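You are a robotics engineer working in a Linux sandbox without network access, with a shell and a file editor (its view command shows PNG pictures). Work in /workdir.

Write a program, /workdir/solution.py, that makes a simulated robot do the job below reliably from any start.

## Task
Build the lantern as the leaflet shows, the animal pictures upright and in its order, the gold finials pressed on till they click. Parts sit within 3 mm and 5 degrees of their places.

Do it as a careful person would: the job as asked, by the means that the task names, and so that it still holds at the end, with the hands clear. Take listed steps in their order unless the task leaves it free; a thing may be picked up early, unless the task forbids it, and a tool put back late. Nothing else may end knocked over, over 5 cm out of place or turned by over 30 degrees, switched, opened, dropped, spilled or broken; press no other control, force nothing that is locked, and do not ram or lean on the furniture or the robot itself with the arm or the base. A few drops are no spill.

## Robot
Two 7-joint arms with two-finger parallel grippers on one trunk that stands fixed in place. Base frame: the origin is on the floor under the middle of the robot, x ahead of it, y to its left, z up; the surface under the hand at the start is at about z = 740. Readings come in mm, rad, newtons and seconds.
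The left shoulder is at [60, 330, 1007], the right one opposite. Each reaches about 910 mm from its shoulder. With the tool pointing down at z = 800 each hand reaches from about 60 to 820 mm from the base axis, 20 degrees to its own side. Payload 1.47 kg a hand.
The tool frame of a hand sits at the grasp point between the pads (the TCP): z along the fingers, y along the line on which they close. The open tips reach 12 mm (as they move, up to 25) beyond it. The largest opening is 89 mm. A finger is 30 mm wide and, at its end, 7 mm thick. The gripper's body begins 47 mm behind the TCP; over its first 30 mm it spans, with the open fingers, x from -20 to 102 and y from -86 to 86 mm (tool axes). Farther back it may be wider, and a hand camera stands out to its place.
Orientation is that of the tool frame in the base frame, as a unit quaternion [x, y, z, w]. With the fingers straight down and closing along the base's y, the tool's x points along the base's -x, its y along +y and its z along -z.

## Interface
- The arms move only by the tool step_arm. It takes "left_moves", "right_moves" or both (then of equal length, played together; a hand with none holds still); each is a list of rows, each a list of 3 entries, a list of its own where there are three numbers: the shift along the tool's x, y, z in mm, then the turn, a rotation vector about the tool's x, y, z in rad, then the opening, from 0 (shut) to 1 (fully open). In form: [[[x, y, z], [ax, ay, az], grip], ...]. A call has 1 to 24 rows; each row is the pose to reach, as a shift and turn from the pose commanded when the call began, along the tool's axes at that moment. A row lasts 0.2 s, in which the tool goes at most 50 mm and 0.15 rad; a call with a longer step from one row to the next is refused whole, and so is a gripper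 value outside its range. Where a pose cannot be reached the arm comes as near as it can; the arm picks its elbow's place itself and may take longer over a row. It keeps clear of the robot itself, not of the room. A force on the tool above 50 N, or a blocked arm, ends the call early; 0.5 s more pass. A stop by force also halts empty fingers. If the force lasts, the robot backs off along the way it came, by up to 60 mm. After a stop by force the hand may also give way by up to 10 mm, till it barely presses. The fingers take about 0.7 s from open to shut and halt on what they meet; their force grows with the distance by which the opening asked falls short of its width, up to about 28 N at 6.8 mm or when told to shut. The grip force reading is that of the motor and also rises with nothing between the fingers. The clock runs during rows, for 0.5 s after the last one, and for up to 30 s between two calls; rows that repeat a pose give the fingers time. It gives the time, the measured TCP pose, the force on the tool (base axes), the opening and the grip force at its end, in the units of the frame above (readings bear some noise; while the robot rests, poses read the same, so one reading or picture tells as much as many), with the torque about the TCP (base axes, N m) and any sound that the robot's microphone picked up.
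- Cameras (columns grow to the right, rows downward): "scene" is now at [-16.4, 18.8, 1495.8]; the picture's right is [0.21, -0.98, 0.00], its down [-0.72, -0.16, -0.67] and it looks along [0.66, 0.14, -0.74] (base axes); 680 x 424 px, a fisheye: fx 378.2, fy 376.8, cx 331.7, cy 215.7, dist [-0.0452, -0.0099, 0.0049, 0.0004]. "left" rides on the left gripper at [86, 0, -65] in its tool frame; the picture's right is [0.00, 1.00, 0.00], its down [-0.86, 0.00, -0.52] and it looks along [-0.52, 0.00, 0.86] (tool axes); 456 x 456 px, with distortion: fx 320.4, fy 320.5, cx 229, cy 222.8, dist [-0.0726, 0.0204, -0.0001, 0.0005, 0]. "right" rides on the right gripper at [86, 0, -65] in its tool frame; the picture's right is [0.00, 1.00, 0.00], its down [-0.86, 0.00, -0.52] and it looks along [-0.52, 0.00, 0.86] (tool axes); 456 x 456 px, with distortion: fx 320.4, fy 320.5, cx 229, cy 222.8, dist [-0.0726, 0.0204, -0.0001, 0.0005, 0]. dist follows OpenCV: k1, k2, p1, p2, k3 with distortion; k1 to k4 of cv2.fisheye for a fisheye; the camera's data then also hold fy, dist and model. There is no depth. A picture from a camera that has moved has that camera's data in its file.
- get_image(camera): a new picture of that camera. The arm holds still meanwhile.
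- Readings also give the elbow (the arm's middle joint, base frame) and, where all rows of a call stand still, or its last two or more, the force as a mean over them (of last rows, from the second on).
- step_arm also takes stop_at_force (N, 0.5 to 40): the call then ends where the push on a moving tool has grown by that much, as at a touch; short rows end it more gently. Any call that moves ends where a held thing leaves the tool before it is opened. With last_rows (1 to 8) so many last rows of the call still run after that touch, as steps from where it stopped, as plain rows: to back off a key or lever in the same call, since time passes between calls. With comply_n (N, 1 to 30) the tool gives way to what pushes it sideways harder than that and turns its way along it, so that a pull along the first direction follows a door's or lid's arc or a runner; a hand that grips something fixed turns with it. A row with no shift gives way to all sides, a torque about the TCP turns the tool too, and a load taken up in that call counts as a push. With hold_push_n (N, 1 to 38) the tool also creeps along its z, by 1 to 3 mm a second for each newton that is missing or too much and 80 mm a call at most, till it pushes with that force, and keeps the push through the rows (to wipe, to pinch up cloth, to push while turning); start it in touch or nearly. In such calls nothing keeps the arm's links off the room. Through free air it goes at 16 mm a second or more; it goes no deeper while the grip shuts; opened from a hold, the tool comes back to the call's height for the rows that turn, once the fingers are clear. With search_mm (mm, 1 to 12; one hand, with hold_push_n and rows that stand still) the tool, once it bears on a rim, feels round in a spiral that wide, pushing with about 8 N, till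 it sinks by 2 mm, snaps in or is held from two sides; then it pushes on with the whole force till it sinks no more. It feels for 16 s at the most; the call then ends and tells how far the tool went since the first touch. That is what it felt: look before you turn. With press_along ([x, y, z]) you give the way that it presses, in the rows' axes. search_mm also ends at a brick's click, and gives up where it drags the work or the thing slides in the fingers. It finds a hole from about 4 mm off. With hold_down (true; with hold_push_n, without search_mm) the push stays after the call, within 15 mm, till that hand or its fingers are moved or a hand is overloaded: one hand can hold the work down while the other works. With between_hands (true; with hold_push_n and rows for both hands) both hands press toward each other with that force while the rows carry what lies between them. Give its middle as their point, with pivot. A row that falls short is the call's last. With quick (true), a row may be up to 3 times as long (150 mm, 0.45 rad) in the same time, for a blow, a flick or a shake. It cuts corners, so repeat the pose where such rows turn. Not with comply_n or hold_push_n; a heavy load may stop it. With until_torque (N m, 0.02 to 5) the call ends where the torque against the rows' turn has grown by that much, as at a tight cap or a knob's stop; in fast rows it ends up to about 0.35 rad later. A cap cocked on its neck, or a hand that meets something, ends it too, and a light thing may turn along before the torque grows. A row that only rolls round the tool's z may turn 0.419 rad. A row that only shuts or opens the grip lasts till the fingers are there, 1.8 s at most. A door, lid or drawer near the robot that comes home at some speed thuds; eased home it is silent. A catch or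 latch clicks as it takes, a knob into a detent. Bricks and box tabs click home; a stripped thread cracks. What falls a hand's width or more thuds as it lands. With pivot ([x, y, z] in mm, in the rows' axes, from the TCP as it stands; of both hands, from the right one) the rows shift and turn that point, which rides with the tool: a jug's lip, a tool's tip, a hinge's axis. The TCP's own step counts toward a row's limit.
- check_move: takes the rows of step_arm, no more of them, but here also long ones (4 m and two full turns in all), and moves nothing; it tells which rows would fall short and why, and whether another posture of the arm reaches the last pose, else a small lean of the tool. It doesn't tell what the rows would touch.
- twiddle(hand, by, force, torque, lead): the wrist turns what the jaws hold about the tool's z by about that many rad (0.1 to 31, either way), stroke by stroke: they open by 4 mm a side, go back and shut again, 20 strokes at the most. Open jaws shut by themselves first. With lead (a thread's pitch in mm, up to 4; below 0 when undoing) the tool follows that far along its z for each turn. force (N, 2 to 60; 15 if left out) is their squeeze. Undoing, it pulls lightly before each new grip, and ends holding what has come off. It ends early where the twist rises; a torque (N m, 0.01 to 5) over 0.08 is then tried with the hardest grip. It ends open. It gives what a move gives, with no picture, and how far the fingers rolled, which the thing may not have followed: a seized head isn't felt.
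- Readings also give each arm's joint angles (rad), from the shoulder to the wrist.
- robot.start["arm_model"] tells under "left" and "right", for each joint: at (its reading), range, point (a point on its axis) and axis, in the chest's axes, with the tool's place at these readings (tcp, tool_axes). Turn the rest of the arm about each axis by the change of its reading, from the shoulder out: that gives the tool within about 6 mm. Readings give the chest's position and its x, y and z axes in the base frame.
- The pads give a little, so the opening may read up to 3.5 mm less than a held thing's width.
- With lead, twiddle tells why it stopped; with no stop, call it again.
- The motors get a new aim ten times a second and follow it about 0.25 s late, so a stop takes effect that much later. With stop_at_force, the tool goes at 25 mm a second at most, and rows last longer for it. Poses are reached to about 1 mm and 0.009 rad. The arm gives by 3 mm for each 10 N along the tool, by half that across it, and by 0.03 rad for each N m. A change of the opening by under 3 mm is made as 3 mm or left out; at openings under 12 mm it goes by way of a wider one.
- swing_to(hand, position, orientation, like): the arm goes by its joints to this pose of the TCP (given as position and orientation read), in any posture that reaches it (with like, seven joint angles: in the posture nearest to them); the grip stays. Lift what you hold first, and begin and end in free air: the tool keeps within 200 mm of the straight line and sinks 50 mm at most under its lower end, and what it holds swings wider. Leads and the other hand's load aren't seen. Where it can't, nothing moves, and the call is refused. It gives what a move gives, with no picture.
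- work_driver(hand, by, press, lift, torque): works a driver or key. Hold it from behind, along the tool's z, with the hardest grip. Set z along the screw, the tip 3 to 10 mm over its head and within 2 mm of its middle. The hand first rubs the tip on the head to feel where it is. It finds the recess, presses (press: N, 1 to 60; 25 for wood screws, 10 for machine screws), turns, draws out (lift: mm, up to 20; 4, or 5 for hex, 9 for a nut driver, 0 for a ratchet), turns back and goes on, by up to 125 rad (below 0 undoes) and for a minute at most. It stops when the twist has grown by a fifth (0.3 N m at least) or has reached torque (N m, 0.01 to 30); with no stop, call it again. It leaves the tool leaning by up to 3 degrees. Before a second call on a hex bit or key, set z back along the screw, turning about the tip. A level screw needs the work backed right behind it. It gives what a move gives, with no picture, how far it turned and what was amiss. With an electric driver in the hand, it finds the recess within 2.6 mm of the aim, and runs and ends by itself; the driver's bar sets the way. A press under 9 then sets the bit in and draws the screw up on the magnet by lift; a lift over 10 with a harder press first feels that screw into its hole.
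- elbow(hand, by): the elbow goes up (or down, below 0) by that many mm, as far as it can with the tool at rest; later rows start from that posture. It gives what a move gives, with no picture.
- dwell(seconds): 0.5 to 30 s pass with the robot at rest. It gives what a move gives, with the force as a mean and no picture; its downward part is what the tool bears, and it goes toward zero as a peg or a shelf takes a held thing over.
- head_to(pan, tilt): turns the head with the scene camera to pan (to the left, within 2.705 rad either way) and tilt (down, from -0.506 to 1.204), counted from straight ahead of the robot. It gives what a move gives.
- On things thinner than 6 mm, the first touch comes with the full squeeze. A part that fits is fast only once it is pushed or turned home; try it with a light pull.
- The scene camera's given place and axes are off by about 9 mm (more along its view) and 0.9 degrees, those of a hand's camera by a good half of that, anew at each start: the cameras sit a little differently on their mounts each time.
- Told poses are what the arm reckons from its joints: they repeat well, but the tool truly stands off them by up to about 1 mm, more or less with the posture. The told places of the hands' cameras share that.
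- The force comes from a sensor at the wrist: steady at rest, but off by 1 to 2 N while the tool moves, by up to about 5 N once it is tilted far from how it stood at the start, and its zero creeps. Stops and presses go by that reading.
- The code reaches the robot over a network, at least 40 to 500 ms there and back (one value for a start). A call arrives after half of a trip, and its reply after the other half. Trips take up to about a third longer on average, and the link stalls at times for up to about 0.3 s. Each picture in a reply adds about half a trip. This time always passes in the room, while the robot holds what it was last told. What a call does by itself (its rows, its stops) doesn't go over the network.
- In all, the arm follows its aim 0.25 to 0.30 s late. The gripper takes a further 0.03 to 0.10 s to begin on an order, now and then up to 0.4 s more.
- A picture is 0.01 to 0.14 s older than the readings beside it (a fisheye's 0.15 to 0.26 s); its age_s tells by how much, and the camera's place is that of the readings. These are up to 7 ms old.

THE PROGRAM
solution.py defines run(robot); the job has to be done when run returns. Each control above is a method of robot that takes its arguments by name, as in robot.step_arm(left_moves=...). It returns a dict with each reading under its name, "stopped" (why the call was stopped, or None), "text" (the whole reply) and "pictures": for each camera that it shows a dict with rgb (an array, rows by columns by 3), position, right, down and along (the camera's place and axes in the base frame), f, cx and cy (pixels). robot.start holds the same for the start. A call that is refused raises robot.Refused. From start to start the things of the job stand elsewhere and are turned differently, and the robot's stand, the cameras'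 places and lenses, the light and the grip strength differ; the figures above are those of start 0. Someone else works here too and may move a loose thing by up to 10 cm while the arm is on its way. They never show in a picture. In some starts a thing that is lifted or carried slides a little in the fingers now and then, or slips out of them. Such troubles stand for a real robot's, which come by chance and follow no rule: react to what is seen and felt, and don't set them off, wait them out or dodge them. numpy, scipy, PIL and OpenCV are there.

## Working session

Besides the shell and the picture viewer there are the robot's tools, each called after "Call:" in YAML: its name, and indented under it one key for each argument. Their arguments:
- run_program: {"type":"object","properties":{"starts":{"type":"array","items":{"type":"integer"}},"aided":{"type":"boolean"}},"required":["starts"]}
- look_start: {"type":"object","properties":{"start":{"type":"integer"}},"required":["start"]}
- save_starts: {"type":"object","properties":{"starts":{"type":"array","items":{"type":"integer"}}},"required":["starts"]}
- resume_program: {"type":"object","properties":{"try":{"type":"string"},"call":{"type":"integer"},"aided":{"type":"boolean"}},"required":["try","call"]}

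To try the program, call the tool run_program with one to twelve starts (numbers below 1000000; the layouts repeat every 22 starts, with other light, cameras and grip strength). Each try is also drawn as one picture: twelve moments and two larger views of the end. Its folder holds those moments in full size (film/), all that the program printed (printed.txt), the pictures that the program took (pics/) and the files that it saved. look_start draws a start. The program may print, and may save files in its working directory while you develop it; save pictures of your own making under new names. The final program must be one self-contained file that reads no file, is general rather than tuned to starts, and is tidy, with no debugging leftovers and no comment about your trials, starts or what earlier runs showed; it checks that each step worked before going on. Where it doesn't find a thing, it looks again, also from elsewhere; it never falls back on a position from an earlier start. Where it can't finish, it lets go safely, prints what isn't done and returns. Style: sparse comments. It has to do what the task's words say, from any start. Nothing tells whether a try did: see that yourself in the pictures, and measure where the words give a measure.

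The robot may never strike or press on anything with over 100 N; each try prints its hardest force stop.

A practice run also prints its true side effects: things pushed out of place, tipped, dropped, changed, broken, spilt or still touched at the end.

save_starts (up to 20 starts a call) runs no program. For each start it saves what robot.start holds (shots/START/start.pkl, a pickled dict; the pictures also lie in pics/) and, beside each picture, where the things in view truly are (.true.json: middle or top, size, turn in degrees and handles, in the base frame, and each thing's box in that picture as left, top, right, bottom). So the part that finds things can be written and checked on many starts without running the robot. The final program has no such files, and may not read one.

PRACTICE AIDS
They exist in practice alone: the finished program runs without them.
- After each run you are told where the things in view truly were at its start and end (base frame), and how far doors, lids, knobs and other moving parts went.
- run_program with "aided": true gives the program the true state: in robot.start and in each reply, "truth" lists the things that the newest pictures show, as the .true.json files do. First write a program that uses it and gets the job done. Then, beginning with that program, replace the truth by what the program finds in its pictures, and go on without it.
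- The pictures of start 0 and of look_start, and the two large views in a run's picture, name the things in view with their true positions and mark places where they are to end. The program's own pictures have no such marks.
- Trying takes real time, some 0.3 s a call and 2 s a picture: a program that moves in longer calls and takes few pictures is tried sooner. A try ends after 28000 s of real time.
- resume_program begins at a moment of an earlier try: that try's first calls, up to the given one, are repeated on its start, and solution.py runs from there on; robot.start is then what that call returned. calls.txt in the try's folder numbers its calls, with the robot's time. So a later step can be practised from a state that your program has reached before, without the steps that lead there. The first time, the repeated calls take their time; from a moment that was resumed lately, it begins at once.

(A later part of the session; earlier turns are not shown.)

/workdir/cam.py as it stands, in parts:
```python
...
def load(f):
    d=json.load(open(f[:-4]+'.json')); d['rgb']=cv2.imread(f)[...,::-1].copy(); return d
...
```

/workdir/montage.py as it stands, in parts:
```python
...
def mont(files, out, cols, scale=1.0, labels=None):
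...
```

```bash
cd /workdir && ls && cat mk.sh && cat a_core.py
```

```text
a_core.py
b_vision.py
c_models.py
cam.py
dev.py
e1.py
kin0.py
lib0.py
mk.sh
montage.py
pics
runs
shots
solution.py
start0
t_base.py
t_cal.py
t_col.py
t_rect.py
#!/bin/bash
cat "$@" > solution.py
import cv2
import numpy as np
from scipy.spatial.transform import Rotation

TABLE = 740.0
FULL_GAP = 89.0
EX, EY, EZ = np.eye(3)
DOWN = np.diag([-1.0, 1.0, -1.0])
rad = np.radians


class Trouble(Exception):
    """A step did not work and may be tried again."""


class Lost(Trouble):
    """The held part left the fingers."""


# ---------------------------------------------------------------- geometry

def vec(*v):
    return np.array(v, float)


def norm(v):
    return float(np.sqrt(np.dot(v, v)))


def unit(v):
    return np.asarray(v, float) / norm(v)


def cross(a, b):
    return vec(a[1] * b[2] - a[2] * b[1], a[2] * b[0] - a[0] * b[2], a[0] * b[1] - a[1] * b[0])


def rot(v):
    return cv2.Rodrigues(np.asarray(v, float))[0]


def rotvec(R):
    return Rotation.from_matrix(R).as_rotvec()


def wrap(a, period=2 * np.pi):
    return (a + period / 2) % period - period / 2


def angle(a, b):
    return float(np.arctan2(norm(cross(a, b)), np.dot(a, b)))


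def align(a, b):
    """Rotation vector of the shortest turn that takes direction a to b."""
    c = cross(a, b)
    return c / norm(c) * angle(a, b) if norm(c) > 1e-9 else np.zeros(3)


def heading(v):
    return float(np.arctan2(v[1], v[0]))


def pose(p=(0, 0, 0), R=None):
    T = np.eye(4)
    T[:3, 3] = p
    if R is not None:
        T[:3, :3] = R
    return T


def shift(x=0.0, y=0.0, z=0.0):
    return pose((x, y, z))


def turn(v):
    return pose(R=rot(v))


def level(p, yaw):
    return pose(p, rot(yaw * EZ))


def inv(T):
    return pose(-T[:3, :3].T @ T[:3, 3], T[:3, :3].T)


def apply(T, points):
    return np.asarray(points, float) @ T[:3, :3].T + T[:3, 3]


def pos(T):
    return T[:3, 3].copy()


def yaw_of(T):
    return heading(T[:3, 0])


def tilt_of(T):
    return angle(T[:3, 2], EZ)


def raised(T, dz):
    return shift(z=dz) @ T


def from_above(p, yaw, pitch=0.0, roll=0.0):
    """Tool pose with the camera side toward yaw; pitch > 0 lifts the camera side."""
    return pose(p, rot((yaw + np.pi) * EZ) @ DOWN @ rot(pitch * EY) @ rot(roll * EX))


def between(A, B, n, laps=0):
    """n poses from A to B; the spin about the tool's axis takes `laps` extra turns."""
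    lean_a, lean_b = align(-EZ, A[:3, 2]), align(-EZ, B[:3, 2])
    spin_a = heading(rot(-lean_a) @ A[:3, 0])
    spin = wrap(heading(rot(-lean_b) @ B[:3, 0]) - spin_a) + 2 * np.pi * laps
    return [pose(pos(A) + (pos(B) - pos(A)) * s,
                 rot(lean_a + (lean_b - lean_a) * s) @ rot((spin_a + spin * s + np.pi) * EZ) @ DOWN)
            for s in np.arange(1, n + 1) / n]


def apart(A, B):
    return norm(pos(A) - pos(B)), norm(rotvec(A[:3, :3].T @ B[:3, :3]))


# ---------------------------------------------------------------- arms

class Chain:
    """Forward and inverse kinematics of one arm."""

    def __init__(self, model, chest):
        self.at = np.array(model['at'])
        self.low, self.high = np.array(model['range']).T
        self.points = np.array(model['point']) + chest
        self.axes = np.array([unit(a) for a in model['axis']])
        self.tool = pose(np.array(model['tcp']) + chest, rot(rotvec(np.array(model['tool_axes']).T)))
        self.shoulder = self.points[0]
        self.hand = np.sign(self.axes[0][2])

    def forward(self, q):
        R, t = np.eye(3), np.zeros(3)
        points, axes = np.empty((7, 3)), np.empty((7, 3))
        for i in range(7):
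            points[i], axes[i] = R @ self.points[i] + t, R @ self.axes[i]
            R = R @ rot(self.axes[i] * (q[i] - self.at[i]))
            t = points[i] - R @ self.points[i]
        return pose(t, R) @ self.tool, points, axes

    def solve(self, T, q, steps=25):
        """Joint angles for T with the elbow up, the last joint unbounded; None if out of reach."""
        q = np.array(q, float)
        for i in range(steps):
            now, points, axes = self.forward(q)
            e = np.r_[(pos(T) - pos(now)) / 300, cv2.Rodrigues(T[:3, :3] @ now[:3, :3].T)[0].ravel()]
            if norm(e) < 1e-3 and i > 1:
                return q
            J = np.vstack([np.cross(axes, pos(now) - points).T / 300, axes.T])
            back = J.T @ np.linalg.inv(J @ J.T + 1e-4 * np.eye(6))
            relax = np.zeros(7)
            relax[2] = -0.5 * q[2] * (i < 8)
            dq = back @ (e - J @ relax) + relax
            q += dq * min(1.0, 0.6 / (np.abs(dq).max() + 1e-9))
            q[:6] = np.clip(q[:6], self.low[:6] + 0.03, self.high[:6] - 0.03)
            q[3] = max(q[3], 0.62)
        return None

    def posture(self, T):
        """The usual posture for T, or None."""
        out = pos(T) - 250 * T[:3, 2] - self.shoulder
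        if norm(out) > 730:
            return None
        q = vec(self.hand * heading(out), 0.3, 0, 1.6, 0, 1.25, 0)
        now = self.forward(q)[0]
        q[6] = -self.hand * wrap(heading(rot(-align(-EZ, T[:3, 2])) @ T[:3, 0]) - yaw_of(now))
        q = self.solve(T, q)
        if q is not None:
            q[6] = wrap(q[6])
        return q


class Arm:
    def __init__(self, bot, name):
        start = bot.robot.start
        self.bot, self.name = bot, name
        self.chain = Chain(start['arm_model'][name], np.array(start['chest position']))
        self.read(start)
        self.aim = self.at
        self.opening = min(FULL_GAP, self.gap)

    def read(self, reply):
        self.at = pose(reply[self.name + '_position'],
                       Rotation.from_quat(reply[self.name + '_orientation']).as_matrix())
        self.q = np.array(reply[self.name + '_joint angles'])
        self.gap = reply[self.name + '_finger_gap']
        self.force = np.array(reply[self.name + '_force'])
        self.moment = np.array(reply[self.name + '_moment'])

    def send(self, poses, **options):
        """One step_arm call through absolute poses."""
        steps = [inv(self.aim) @ T for T in poses]
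        grip = float(np.clip(self.opening / FULL_GAP, 0, 1))
        rows = [[pos(S).tolist(), rotvec(S[:3, :3]).tolist(), grip] for S in steps]
        reply = self.bot.call('step_arm', **{self.name + '_moves': rows}, **options)
        free = not options and not reply['stopped'] and norm(self.force) < 2
        self.aim = self.at if free or reply['stopped'] or apart(self.at, poses[-1])[0] > 12 else poses[-1]
        return reply

    def path(self, A, B, q, step):
        """Poses from A to B, turning the way that keeps the last joint in range."""
        best = None
        for laps in (0, 1, -1):
            probe = [A] + between(A, B, 8, laps)
            n = max(1, int(np.ceil(max(norm(pos(B) - pos(A)) / step,
                                       8 * max(apart(a, b)[1] for a, b in zip(probe, probe[1:])) / 0.135))))
            poses = between(A, B, n, laps)
            track, worst = q, 0.0
            for T in poses[2::3] + poses[-1:]:
                found = self.chain.solve(T, track)
                track = track if found is None else found
                worst = max(worst, abs(track[6]))
            if best is None or worst < best[0] - 0.3:
                best = worst, poses, track
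            if worst < np.pi:
                break
        return best[1], best[2]

    def move(self, *goals, step=45.0, opening=None):
        """Go through the goals in straight lines."""
        if opening is not None:
            self.opening = opening
        poses, here, q = [], self.aim, self.q
        for goal in goals:
            part, q = self.path(here, goal, q, step)
            poses += part
            here = goal
        while poses:
            batch, poses = poses[:24], poses[24:]
            reply = self.send(batch)
            miss = apart(self.at, batch[-1])
            if reply['stopped'] or miss[0] > 4 or miss[1] > 0.04:
                raise Trouble('%s arm did not get there: %s' % (
                    self.name, reply['stopped'] or '%.0f mm short' % miss[0]))

    def grip(self, opening):
        self.opening = opening
        self.send([self.aim])
        return self.gap


class Bot:
    def __init__(self, robot):
        self.robot = robot
        self.left, self.right = Arm(self, 'left'), Arm(self, 'right')
        self.arms = self.left, self.right

    def call(self, name, **arguments):
        reply = getattr(self.robot, name)(**arguments)
        if 'left_position' in reply:
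            for arm in self.arms:
                arm.read(reply)
        return reply
```

```bash
cd /workdir && cat b_vision.py c_models.py dev.py montage.py e1.py
```

```text
# ---------------------------------------------------------------- pictures

class View:
    """A picture, with the pose its camera was told to have and a correction to it."""

    def __init__(self, picture, fix=None, wood=None):
        self.rgb = np.asarray(picture['rgb'], np.float32)
        axes = np.column_stack([picture['right'], picture['down'], picture['along']])
        self.told = pose(picture['position'], rot(rotvec(axes)))
        self.T = self.told if fix is None else self.told @ fix
        self.focal = vec(picture['f'], picture.get('fy', picture['f']))
        self.centre = vec(picture['cx'], picture['cy'])
        self.dist = np.r_[picture.get('dist', []), np.zeros(5)][:5]
        self.fisheye = picture.get('model') == 'fisheye'
        self.size = self.rgb.shape[1::-1]
        self.blind = np.zeros(self.rgb.shape[:2], np.uint8)
        self.wood = wood
        self.channels = {}

    def pixels(self, P):
        """Pixels of points given in the camera's frame."""
        xy = P[:, :2] / np.maximum(P[:, 2:], 1.0)
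        r2 = (xy ** 2).sum(1, keepdims=True) + 1e-12
        k = self.dist
        if self.fisheye:
            t2 = np.arctan(np.sqrt(r2)) ** 2
            xy = xy * np.sqrt(t2 / r2) * (1 + t2 * (k[0] + t2 * (k[1] + t2 * (k[2] + t2 * k[3]))))
        else:
            r2 = np.minimum(r2, 1.5)
            xy = (xy * (1 + r2 * (k[0] + r2 * (k[1] + r2 * k[4])) + 2 * (k[2] * xy[:, 1:] + k[3] * xy[:, :1]))
                  + r2 * vec(k[3], k[2]))
        return xy * self.focal + self.centre

    def project(self, points):
        return self.pixels(apply(inv(self.T), np.reshape(points, (-1, 3))))

    def rays(self, uv):
        K = np.array([[self.focal[0], 0, self.centre[0]], [0, self.focal[1], self.centre[1]], [0, 0, 1]])
        uv = np.array(uv, float).reshape(-1, 1, 2)
        xy = cv2.fisheye.undistortPoints(uv, K, self.dist[:4]) if self.fisheye else cv2.undistortPoints(uv, K, self.dist)
        return np.c_[xy.reshape(-1, 2), np.ones(len(uv))] @ self.T[:3, :3].T

    def on_level(self, uv, z):
        d = self.rays(uv)
        return pos(self.T) + d * (z - self.T[2, 3]) / np.minimum(d[:, 2:], -1e-3)

    def inside(self, uv, margin=0):
        return ((uv >= margin) & (uv <= np.array(self.size) - 1 - margin)).all(-1)

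    def paint(self, M, shape, canvas=None):
        """Mask of a shape whose pose in the camera's frame is M."""
        canvas = np.zeros_like(self.blind) if canvas is None else canvas
        for solid in shape.solids:
            P = apply(M, shape.points[solid])
            if P[:, 2].min() > 5:
                corners = cv2.convexHull(np.clip(self.pixels(P) * 8, -3e4, 3e4).astype(np.int32))
                cv2.fillConvexPoly(canvas, corners, 1, shift=3)
        return canvas

    def cover(self, things, grow=3):
        """Mask of things given as (shape, pose in the base frame)."""
        canvas = np.zeros_like(self.blind)
        for shape, T in things:
            self.paint(inv(self.T) @ T, shape, canvas)
        return cv2.dilate(canvas, np.ones((2 * grow + 1,) * 2, np.uint8))

    def channel(self, name):
        """A picture that is near 1 on things of that colour and near 0 on the table."""
        if name not in self.channels:
            self.channels[name] = self.compute(name).astype(np.float32)
        return self.channels[name]

    def tones(self):
        """Red over green, green over blue and lightness, as logarithms."""
        r, g, b = np.log(cv2.GaussianBlur(self.rgb, (0, 0), 0.7) + 6).transpose(2, 0, 1)
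        return np.stack([r - g, g - b, (r + g + b) / 3], -1)

    def wood_tone(self):
        tones = self.tones()[::3, ::3].reshape(-1, 3)
        wooden = (np.abs(tones[:, 0] - 0.28) < 0.17) & (np.abs(tones[:, 1] - 0.46) < 0.24) & (tones[:, 2] > 3.6)
        return np.median(tones[wooden], 0) if wooden.mean() > 0.05 else vec(0.24, 0.42, 4.5)

    def compute(self, name):
        if self.wood is None:
            self.wood = self.wood_tone()
        if name == 'tones':
            return self.tones() - self.wood
        rg, gb, light = self.channel('tones').transpose(2, 0, 1)
        if name == 'dark':
            return (1 - np.exp(light)) / 0.55
        if name == 'hole':
            return -light
        if name == 'stain':
            return np.minimum(-gb / 0.35, 1) - np.maximum(light + 0.15, 0) / 0.3 - np.maximum(-rg - 0.3, 0) / 0.2
        if name == 'red':
            return rg / 0.65
        if name == 'gold':
            return (gb - 2 * np.maximum(rg - 0.3, 0)) / 0.6
        if name == 'rabbit':
            return (gb - 1.5 * rg) / 0.6
        if name == 'cat':
            return (gb + 1.5 * np.minimum(rg, 0.9 - 2 * rg)) / 0.9
        if name == 'dog':
            return (-gb - 0.35 - np.maximum(rg + 0.3, 0) * 2) / 0.6
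        if name == 'bear':
            return (-gb - 0.35 + np.minimum(rg + 0.15, 0) * 2) / 0.55
        if name == 'green':
            return (-rg - 0.1 + np.minimum(gb + 0.5, 0) * 2) / 0.5
        if name == 'pale':
            return (-rg - gb) / 0.55 + np.minimum(light + 0.3, 0) / 0.3 + np.minimum(gb + 0.55, 0) / 0.1
        raise KeyError(name)


class Shape:
    """Convex solids whose outline is looked for, and rims of holes in faces that look up."""

    def __init__(self, colour, solids, rims=(), rim_colour='hole'):
        self.colour, self.rim_colour = colour, rim_colour
        groups = [np.asarray(g, float) for g in list(solids) + list(rims)]
        self.points = np.vstack(groups)
        ends = np.cumsum([0] + [len(g) for g in groups])
        index = [np.arange(a, b) for a, b in zip(ends, ends[1:])]
        self.solids, self.rims = index[:len(solids)], index[len(solids):]


def box(x, y, z):
    return np.array([(a, b, c) for a in x for b in y for c in z], float)


def lathe(profile, sides=32):
    t = (np.arange(sides) + 0.5) * 2 * np.pi / sides
    return np.vstack([np.c_[r * np.cos(t), r * np.sin(t), np.full(sides, z)] for r, z in profile])


def square(half, z):
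    return np.array([(half, half, z), (-half, half, z), (-half, -half, z), (half, -half, z)], float)


def rounded(half, radius, levels):
    t = np.linspace(0, np.pi / 2, 6)
    arc = np.c_[np.cos(t), np.sin(t)] * radius + half - radius
    ring = np.vstack([arc * s for s in ((1, 1), (-1, 1), (-1, -1), (1, -1))])
    return np.vstack([np.c_[ring, np.full(len(ring), z)] for z in levels])


def along_loop(view, P, loop, spacing):
    """Evenly spaced points of a closed loop: their two corners, blend and outward pixel normal."""
    uv = view.pixels(P[loop])
    edge = np.roll(uv, -1, 0) - uv
    length = np.hypot(*edge.T) + 1e-9
    ends = np.cumsum(length)
    count = int(min(ends[-1] / spacing, 600))
    at = (np.arange(count) + 0.5) * ends[-1] / max(count, 1)
    k = np.searchsorted(ends, at)
    part = 1 - (ends[k] - at) / length[k]
    a, b = loop[k], np.roll(loop, -1)[k]
    blend = part * P[a, 2] / (part * P[a, 2] + (1 - part) * P[b, 2])
    side = np.sign((uv[:, 0] * edge[:, 1] - uv[:, 1] * edge[:, 0]).sum())
    return a, b, blend, side * np.c_[edge[k, 1], -edge[k, 0]] / length[k, None]


def find_edges(image, uv, normal, reach):
    """Where along each normal the image falls most steeply, and by how much."""
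    steps = np.arange(-reach - 1.5, reach + 1.6, 0.5)
    side = np.c_[-normal[:, 1], normal[:, 0]]
    profile = 0
    for k in (-1, 0, 1):
        at = ((uv + k * side)[:, None] + normal[:, None] * steps[None, :, None]).astype(np.float32)
        profile = profile + cv2.remap(image, at[..., 0], at[..., 1], cv2.INTER_CUBIC,
                                      borderMode=cv2.BORDER_REPLICATE) / 3
    fall, steps = profile[:, :-4] - profile[:, 4:], steps[2:-2]
    peak = (fall[:, 1:-1] >= fall[:, :-2]) & (fall[:, 1:-1] >= fall[:, 2:])
    k = np.argmax(peak * fall[:, 1:-1] * np.exp(-0.5 * (steps[1:-1] / reach) ** 2), 1) + 1
    rows = np.arange(len(uv))
    a, b, c = fall[rows, k - 1], fall[rows, k], fall[rows, k + 1]
    return steps[k] + 0.25 * np.clip((a - c) / np.minimum(a - 2 * b + c, -1e-6), -1, 1), b * peak[rows, k - 1]


class Edges:
    """The edges of a shape that a view should show, and where they were found."""

    def __init__(self, view, M, shape, hidden, reach):
        P = apply(M, shape.points)
        own = view.paint(M, shape)
        loops = [(s[cv2.convexHull((P[s, :2] / P[s, 2:]).astype(np.float32), returnPoints=False).ravel()], True)
                 for s in shape.solids if P[s, 2].min() > 5]
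        loops += [(r, False) for r in shape.rims if P[r, 2].min() > 5]
        found = [np.zeros((0, 8))]
        for loop, outer in loops:
            a, b, blend, normal = along_loop(view, P, loop, 2.0)
            uv = view.pixels(P[a] + (P[b] - P[a]) * blend[:, None])
            keep = np.flatnonzero(view.inside(uv, 5))
            u, v = np.rint(uv[keep] + 2.0 * outer * normal[keep]).astype(int).T
            keep = keep[(view.blind[v, u] | hidden[v, u] | own[v, u] * outer) == 0]
            if len(keep):
                image = view.channel(shape.colour if outer else shape.rim_colour)
                offset, strength = find_edges(image, uv[keep], normal[keep], reach)
                place = (uv[keep] * normal[keep]).sum(1) + offset
                found.append(np.c_[a[keep], b[keep], blend[keep], normal[keep], place, strength, np.full(len(keep), outer)])
        found = np.vstack(found)
        self.a, self.b = found[:, :2].T.astype(int)
        self.blend, self.normal, self.place = found[:, 2:3], found[:, 3:5], found[:, 5]
        self.weight = np.clip((found[:, 6] - 0.06) / 0.14, 0, 1) * (0.5 + 0.5 * found[:, 7])

    def errors(self, view, M, shape):
        points = shape.points[self.a] + (shape.points[self.b] - shape.points[self.a]) * self.blend
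        return (view.pixels(apply(M, points)) * self.normal).sum(1) - self.place


class Fit:
    """Adjusts x, zero beforehand give or take sigma, till the shapes of scene(x) lie on the pictures' edges.

    scene(x) lists (view, shape's pose in the camera's frame, shape, mask of what hides it).
    """

    def __init__(self, scene, sigma, reaches=(10, 7, 5, 3, 2, 2)):
        sigma = np.asarray(sigma, float)
        x = np.zeros(len(sigma))
        for reach in reaches:
            edges = [Edges(*term, reach) for term in scene(x * sigma)]
            weight = np.concatenate([e.weight for e in edges])

            def errors(y):
                return np.concatenate([e.errors(*term[:3]) for e, term in zip(edges, scene(y * sigma))])

            e = errors(x)
            J = np.column_stack([(errors(x + 0.01 * d) - e) / 0.01 for d in np.eye(len(x))])
            dx = np.zeros(len(x))
            for scale in (0.7 * reach, 0.4 * reach, 0.2 * reach, 0.2 * reach):
                w = weight / (1 + ((e + J @ dx) / scale) ** 2) ** 2
                H = J.T @ (J * w[:, None]) + np.eye(len(x))
                dx = -np.linalg.solve(H, J.T @ (w * e) + x)
            x += dx
        self.x = x * sigma
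        self.spread = np.sqrt(np.diag(np.linalg.inv(H))) * sigma
        good = (np.abs(e + J @ dx) < 1.0) & (weight > 0.1)
        self.count = int(good.sum())
        self.score = self.count / max(len(good), 20)
        self.edges, self.residual = edges, e + J @ dx


def nudge(x):
    return pose(x[:3], rot(x[3:6]))


def search(view, shape, z, yaws, region, hidden=None, colour=None, least=0.3):
    """Poses of an upright shape at height z that match the picture, best first, with their scores."""
    seen = 1.0 - (view.blind if hidden is None else view.blind | hidden).astype(np.float32)
    image = np.clip(view.channel(colour or shape.colour), 0, 1) * seen
    anchor = shape.points.mean(0)[2]
    found = []
    v, u = np.nonzero(cv2.blur(image, (3, 3)) > 0.5)
    if not len(u):
        return found
    places = view.on_level(np.c_[u, v], z + anchor)
    cell = max(40.0, 0.8 * np.ptp(shape.points, axis=0)[:2].max())
    keys, counts = np.unique(np.floor(places[region(places), :2] / cell), axis=0, return_counts=True)
    for key in keys[counts >= 4]:
        seed = np.r_[(key + 0.5) * cell, z]
        corners = view.project(seed + anchor * EZ + square(0.75 * cell, 0))
        middle = view.project(seed + anchor * EZ)[0]
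        span = np.minimum(np.ceil(np.abs(corners - middle).max(0)), 150).astype(int)
        for yaw in yaws:
            M = inv(view.T) @ level(seed, yaw)
            P = apply(M, shape.points)
            uv = view.pixels(P)
            if P[:, 2].min() < 20 or np.ptp(uv, axis=0).max() > 500:
                continue
            score, offset = correlate(image, seen, [uv[s] for s in shape.solids], [uv[r] for r in shape.rims], span)
            place = view.on_level(middle + offset, z + anchor)
            if score > least and region(place)[0]:
                found.append((score, level(place[0] - anchor * EZ, yaw)))
    best = []
    for score, T in sorted(found, key=lambda f: -f[0]):
        if all(norm(pos(T) - pos(other)) > 0.6 * cell for _, other in best):
            best.append((score, T))
    return best


def correlate(image, seen, solids, holes, span):
    """The shift of an outline, up to span pixels, with most of the image inside and least around it."""
    corners = np.vstack(solids)
    ring = int(np.clip(np.ptp(corners, axis=0).min() / 4, 3, 8))
    low = np.floor(corners.min(0)).astype(int) - ring - 1
    size = np.ceil(corners.max(0)).astype(int) + ring + 2 - low
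    inner = np.zeros(size[::-1], np.uint8)
    for value, group in ((1, solids), (0, holes)):
        for uv in group:
            cv2.fillConvexPoly(inner, cv2.convexHull(np.rint((uv - low) * 8).astype(np.int32)), value, shift=3)
    outer = cv2.dilate(inner, np.ones((2 * ring + 1,) * 2, np.uint8)) - inner
    move = np.array([[1, 0, span[0] - low[0]], [0, 1, span[1] - low[1]]], float)
    window = [cv2.warpAffine(i, move, tuple(int(n) for n in size + 2 * span)) for i in (image, seen)]
    means = []
    for mask, least in ((inner, 0.75), (outer, 0.1)):
        mask = mask.astype(np.float32) / max(int(mask.sum()), 1)
        total, share = (cv2.matchTemplate(w, mask, cv2.TM_CCORR) for w in window)
        means.append(total / np.maximum(share, least))
    _, score, _, at = cv2.minMaxLoc(means[0] - means[1])
    return score, np.array(at) - span


# ---------------------------------------------------------------- the parts

PITCH = 52.0
DECK = 28.5
CORNERS = ((1, 1), (1, -1), (-1, 1), (-1, -1))
BASE = Shape('dark', [rounded(73, 7, (10, DECK)), rounded(80, 10, (3.5, 10.5))],
             [square(6, DECK - 1) + (a * PITCH, b * PITCH, 0) for a, b in CORNERS])
import pickle,glob,sys,os,json
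import numpy as np
from montage import mont
for f in ('a_core.py','b_vision.py','c_models.py'):
    if os.path.exists('/workdir/'+f): exec(open('/workdir/'+f).read())
np.set_printoptions(precision=2,suppress=True,linewidth=170)
def draw(view,M,shape,hidden=None,zoom=3,pad=20,gamma=0.7,reach=3,crop=True):
    hidden=np.zeros_like(view.blind) if hidden is None else hidden
    e=Edges(view,M,shape,hidden,reach)
    pts=shape.points[e.a]+(shape.points[e.b]-shape.points[e.a])*e.blend
    uv=view.pixels(apply(M,pts)); r=e.errors(view,M,shape)
    im=(255*(np.clip(view.rgb[...,::-1],0,255)/255)**gamma).astype(np.uint8)
    im=cv2.resize(im,None,fx=zoom,fy=zoom,interpolation=cv2.INTER_CUBIC)
    for p,d,w in zip(uv,r,e.weight):
        c=(0,255,0) if abs(d)<0.5 and w>0.1 else (0,255,255) if abs(d)<1 and w>0.1 else (255,0,255)
        cv2.circle(im,tuple(np.rint((p+0.5)*zoom-0.5).astype(int)),0 if zoom<3 else 1,c,-1)
    if crop and len(uv):
        a=np.maximum((uv.min(0)-pad)*zoom,0).astype(int); b=((uv.max(0)+pad)*zoom).astype(int)
        im=im[a[1]:b[1],a[0]:b[0]]
    return im[::-1,::-1].copy() if not view.fisheye else im
def picfile(f):
    d=json.load(open(f[:-4]+'.json')); d['rgb']=cv2.imread(f)[...,::-1].copy(); return d
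import sys, cv2, numpy as np
def mont(files, out, cols, scale=1.0, labels=None):
    ims=[cv2.imread(f) if isinstance(f,str) else f for f in files]
    ims=[cv2.resize(i,None,fx=scale,fy=scale,interpolation=cv2.INTER_CUBIC) for i in ims]
    h=max(i.shape[0] for i in ims); w=max(i.shape[1] for i in ims)
    rows=(len(ims)+cols-1)//cols
    M=np.zeros((rows*h,cols*w,3),np.uint8)
    for k,i in enumerate(ims):
        r,c=divmod(k,cols); M[r*h:r*h+i.shape[0],c*w:c*w+i.shape[1]]=i
        lab=labels[k] if labels else (files[k].split('/')[-1][:-4] if isinstance(files[k],str) else str(k))
        cv2.putText(M,str(lab),(c*w+4,r*h+16),0,0.5,(0,255,255),1)
    cv2.imwrite(out,M)
if __name__=='__main__':
    mont(sys.argv[4:],sys.argv[1],int(sys.argv[2]),float(sys.argv[3]))
import pickle
def run(robot):
    np.set_printoptions(precision=2,suppress=True,linewidth=150)
    bot=Bot(robot); L,R=bot.arms
    log=[]; out=open('log.txt','w')
    def P(*a): print(*a,file=out,flush=True)
    def shot(A,tag,cam=None):
        a0=A.at
        bot.call('dwell',seconds=0.5)
        cam=cam or A.name
        r=bot.call('get_image',camera=cam)
        log.append(dict(tag=tag,hand=cam,pic=r['pictures'][cam],at=A.at,at0=a0,q=A.q,gap=A.gap,L=L.at,R=R.at,gaps=(L.gap,R.gap)))
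        return r['pictures'][cam]
    def look(A,t,d,yaw,pitch,tag,roll=0,off=0):
        T=from_above(t,rad(yaw),rad(pitch),rad(roll))
        T=T@shift(-86+0.5175*d,off,65-0.8557*d)
        q=A.chain.posture(T)
        if q is None or abs(q[6])>3.0: P('skip',tag,yaw,pitch,q); return
        try: A.move(T)
        except Trouble as e: P(e)
        P(tag,yaw,pitch,pos(T),q,A.q)
        shot(A,tag)
    for A,p,y in ((L,(230,520,1100),-90),(R,(260,-350,1080),90)):
        A.move(raised(A.aim,1080-A.aim[2,3]),from_above((380,p[1],1080),rad(y)))
        r=bot.call('elbow',hand=A.name,by=200); A.aim=A.at; P(r['text'][-200:],A.q)
        A.move(from_above(p,rad(y))); P(A.q)
    bot.call('head_to',pan=0.2,tilt=0.92)
    v=View(shot(L,'scene','scene'))
    s,B=search(v,BASE,TABLE,[0],lambda p:(abs(p[:,0]-540)<200)&(abs(p[:,1]-130)<250))[0]
    P(s,pos(B)); B=pos(B)+(0,0,28)
    log.append(dict(tag='B',B=B))
    L.move(from_above((450,250,1050),rad(-90)))
    for yaw,pitch,d in ((225,0,230),(270,0,200),(315,20,260),(0,0,230),(0,25,220),(45,0,200),(90,20,260),(135,0,230),(135,-15,210)):
        look(L,B,d,yaw,pitch,'base')
    L.move(from_above((380,450,1050),rad(120)))
    R.move(from_above((400,-200,1050),rad(150)))
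    for yaw,pitch,d in ((180,-30,280),(150,-25,330)):
        look(R,B,d,yaw,pitch,'base')
    R.move(from_above((400,-100,1050),rad(90)),from_above((400,-100,1050),rad(-90)))
    look(R,B,280,270,-30,'base')
    R.move(from_above((350,-300,1050),rad(-60)))
    L.move(from_above((600,B[1]+50,1050),rad(135)))
    look(L,(880,B[1]-70,880),300,200,-28,'leaflet')
    pickle.dump(log,open('log.pkl','wb'))
```

View /workdir/start0/pics/000_scene.png

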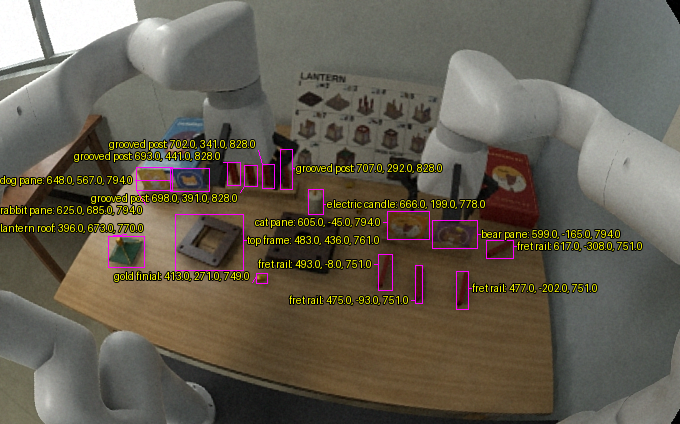

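```bash
cd /workdir && ls runs runs/004_start0/pics runs/005_start0/pics runs/006_start0/pics runs/005_start0 && cat shots/0/pics/000_scene.true.json | head -c 2500; ls shots/0 shots/0/pics; nproc; free -g
```

```text
runs:
003_start14
004_start0
005_start0
006_start0
007_start0
008_start0
009_start0
009_start14
009_start3
009_start9

runs/004_start0/pics:
000_left.json
000_left.png
000_right.json
000_right.png
000_scene.json
000_scene.png
005_right.json
005_right.png
007_right.json
007_right.png
009_right.json
009_right.png
012_right.json
012_right.png
014_right.json
014_right.png
016_right.json
016_right.png
020_left.json
020_left.png
022_left.json
022_left.png
025_left.json
025_left.png

runs/005_start0:
calls.txt
film
film.png
pics
printed.txt
solution.py

runs/005_start0/pics:
000_left.json
000_left.png
000_right.json
000_right.png
000_scene.json
000_scene.png
003_left.json
003_left.png
006_left.json
006_left.png
008_left.json
008_left.png
011_left.json
011_left.png
013_left.json
013_left.png
016_left.json
016_left.png
019_left.json
019_left.png
023_left.json
023_left.png
025_left.json
025_left.png
028_left.json
028_left.png
031_left.json
031_left.png
033_left.json
033_left.png
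037_right.json
037_right.png
040_right.json
040_right.png
044_right.json
044_right.png
047_right.json
047_right.png
051_right.json
051_right.png
053_right.json
053_right.png

runs/006_start0/pics:
000_left.json
000_left.png
000_right.json
000_right.png
000_scene.json
000_scene.png
013_left.json
013_left.png
015_right.json
015_right.png
018_left.json
018_left.png
020_right.json
020_right.png
022_left.json
022_left.png
024_right.json
024_right.png
027_left.json
027_left.png
029_right.json
029_right.png
031_left.json
031_left.png
033_right.json
033_right.png
036_left.json
036_left.png
038_right.json
038_right.png
{"time_s": 0.0, "things": [{"name": "electric candle", "centre": [666.0, 199.0, 778.0], "size": [38.0, 38.0, 75.0], "yaw": 113.0, "tilt": 0, "foot_top_z": [740.0, 815.0], "box": [308, 189, 323, 214]}, {"name": "grooved post", "centre": [693.0, 441.0, 828.0], "size": [18.0, 18.0, 158.0], "yaw": -85.0, "tilt": 0, "foot_top_z": [749.0, 907.0], "box": [227, 162, 240, 185]}, {"name": "grooved post", "centre": [698.0, 391.0, 828.0], "size": [18.0, 18.0, 158.0], "yaw": -85.0, "tilt": 0, "foot_top_z": [749.0, 907.0], "box": [244, 165, 257, 186]}, {"name": "grooved post", "centre": [702.0, 341.0, 828.0], "size": [18.0, 18.0, 158.0], "yaw": -85.0, "tilt": 0, "foot_top_z": [749.0, 907.0], "box": [262, 164, 274, 188]}, {"name": "grooved post", "centre": [707.0, 292.0, 828.0], "size": [18.0, 18.0, 158.0], "yaw": -85.0, "tilt": 0, "foot_top_z": [749.0, 907.0], "box": [280, 149, 292, 189]}, {"name": "rabbit pane", "centre": [625.0, 685.0, 794.0], "size": [94.0, 3.0, 96.0], "yaw": -79.0, "tilt": 2, "foot_top_z": [746.0, 842.0], "box": [136, 167, 172, 190]}, {"name": "fret rail", "centre": [475.0, -93.0, 751.0], "size": [94.0, 12.0, 22.0], "yaw": 3.0, "tilt": 0, "foot_top_z": [740.0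, 762.0], "box": [415, 265, 422, 303]}, {"name": "dog pane", "centre": [648.0, 567.0, 794.0], "size": [94.0, 3.0, 96.0], "yaw": -79.0, "tilt": 2, "foot_top_z": [746.0, 842.0], "box": [170, 168, 209, 191]}, {"name": "fret rail", "centre": [477.0, -202.0, 751.0], "size": [94.0, 12.0, 22.0], "yaw": 171.0, "tilt": 0, "foot_top_z": [740.0, 762.0], "box": [456, 271, 468, 309]}, {"name": "cat pane", "centre": [605.0, -45.0, 794.0], "size": [94.0, 3.0, 96.0], "yaw": -93.0, "tilt": 2, "foot_top_z": [746.0, 842.0], "box": [387, 211, 429, 239]}, {"name": "fret rail", "centre": [617.0, -308.0, 751.0], "size": [94.0, 12.0, 22.0], "yaw": 125.0, "tilt": 0, "foot_top_z": [740.0, 762.0], "box": [486, 240, 513, 258]}, {"name": "bear pane", "centre": [599.0, -165.0, 794.0], "size": [94.0, 3.0, 96.0], "yaw": -93.0, "tilt": 2, "foot_top_z": [746.0, 842.0], "box": [432, 220, 477, 248]}, {"name": "fret rail", "centre": [493.0, -8.0, 751.0], "size": [94.0, 12.0, 22.0], "yaw": 175.0, "tilt": 0, "foot_top_z": [740.0, 762.0], "box": [378, 254, 392, 290]}, {"name": "top frame", "centre": [483.0, 436.0, 761.0], "size": [132.0, 132.0, 10.0], "yaw": -99.0, "tilt": 0, "foot_top_z": [756.0, 766.0], "box": [175, 214, 243, 270]}, {"name": "lantern roof", "centre": [396.0, 673.0, 770.0], "size": [84.0, 84.0, 61.0], "yaw": 4.0, "tishots/0:
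pics
start.pkl

shots/0/pics:
000_left.json
000_left.png
000_left.true.json
000_right.json
000_right.png
000_right.true.json
000_scene.json
000_scene.png
000_scene.true.json
2
               total        used        free      shared  buff/cache   available
Mem:               3           0           3           0           0           3
Swap:              0           0           0
```

```bash
cd /workdir && cat > t_leaf.py <<'E'
from dev import *
ims=[]
for s in (0,3):
    log=pickle.load(open('runs/009_start%d/log.pkl'%s,'rb'))
    for e in log:
        if e['tag']=='leaflet':
            im=np.asarray(e['pic']['rgb'])[...,::-1].copy()
            ims.append(im)
mont(ims,'/tmp/leaf.png',2,2.0)
E
python3 t_leaf.py; python3 montage.py /tmp/parts.png 4 1.0 runs/005_start0/pics/0{03,06,08,11,13,16,19,23,25,28,31,33}_left.png; python3 montage.py /tmp/parts2.png 3 1.2 runs/005_start0/pics/0{37,40,44,47,51,53}_right.png
```

```text
(no output)
```

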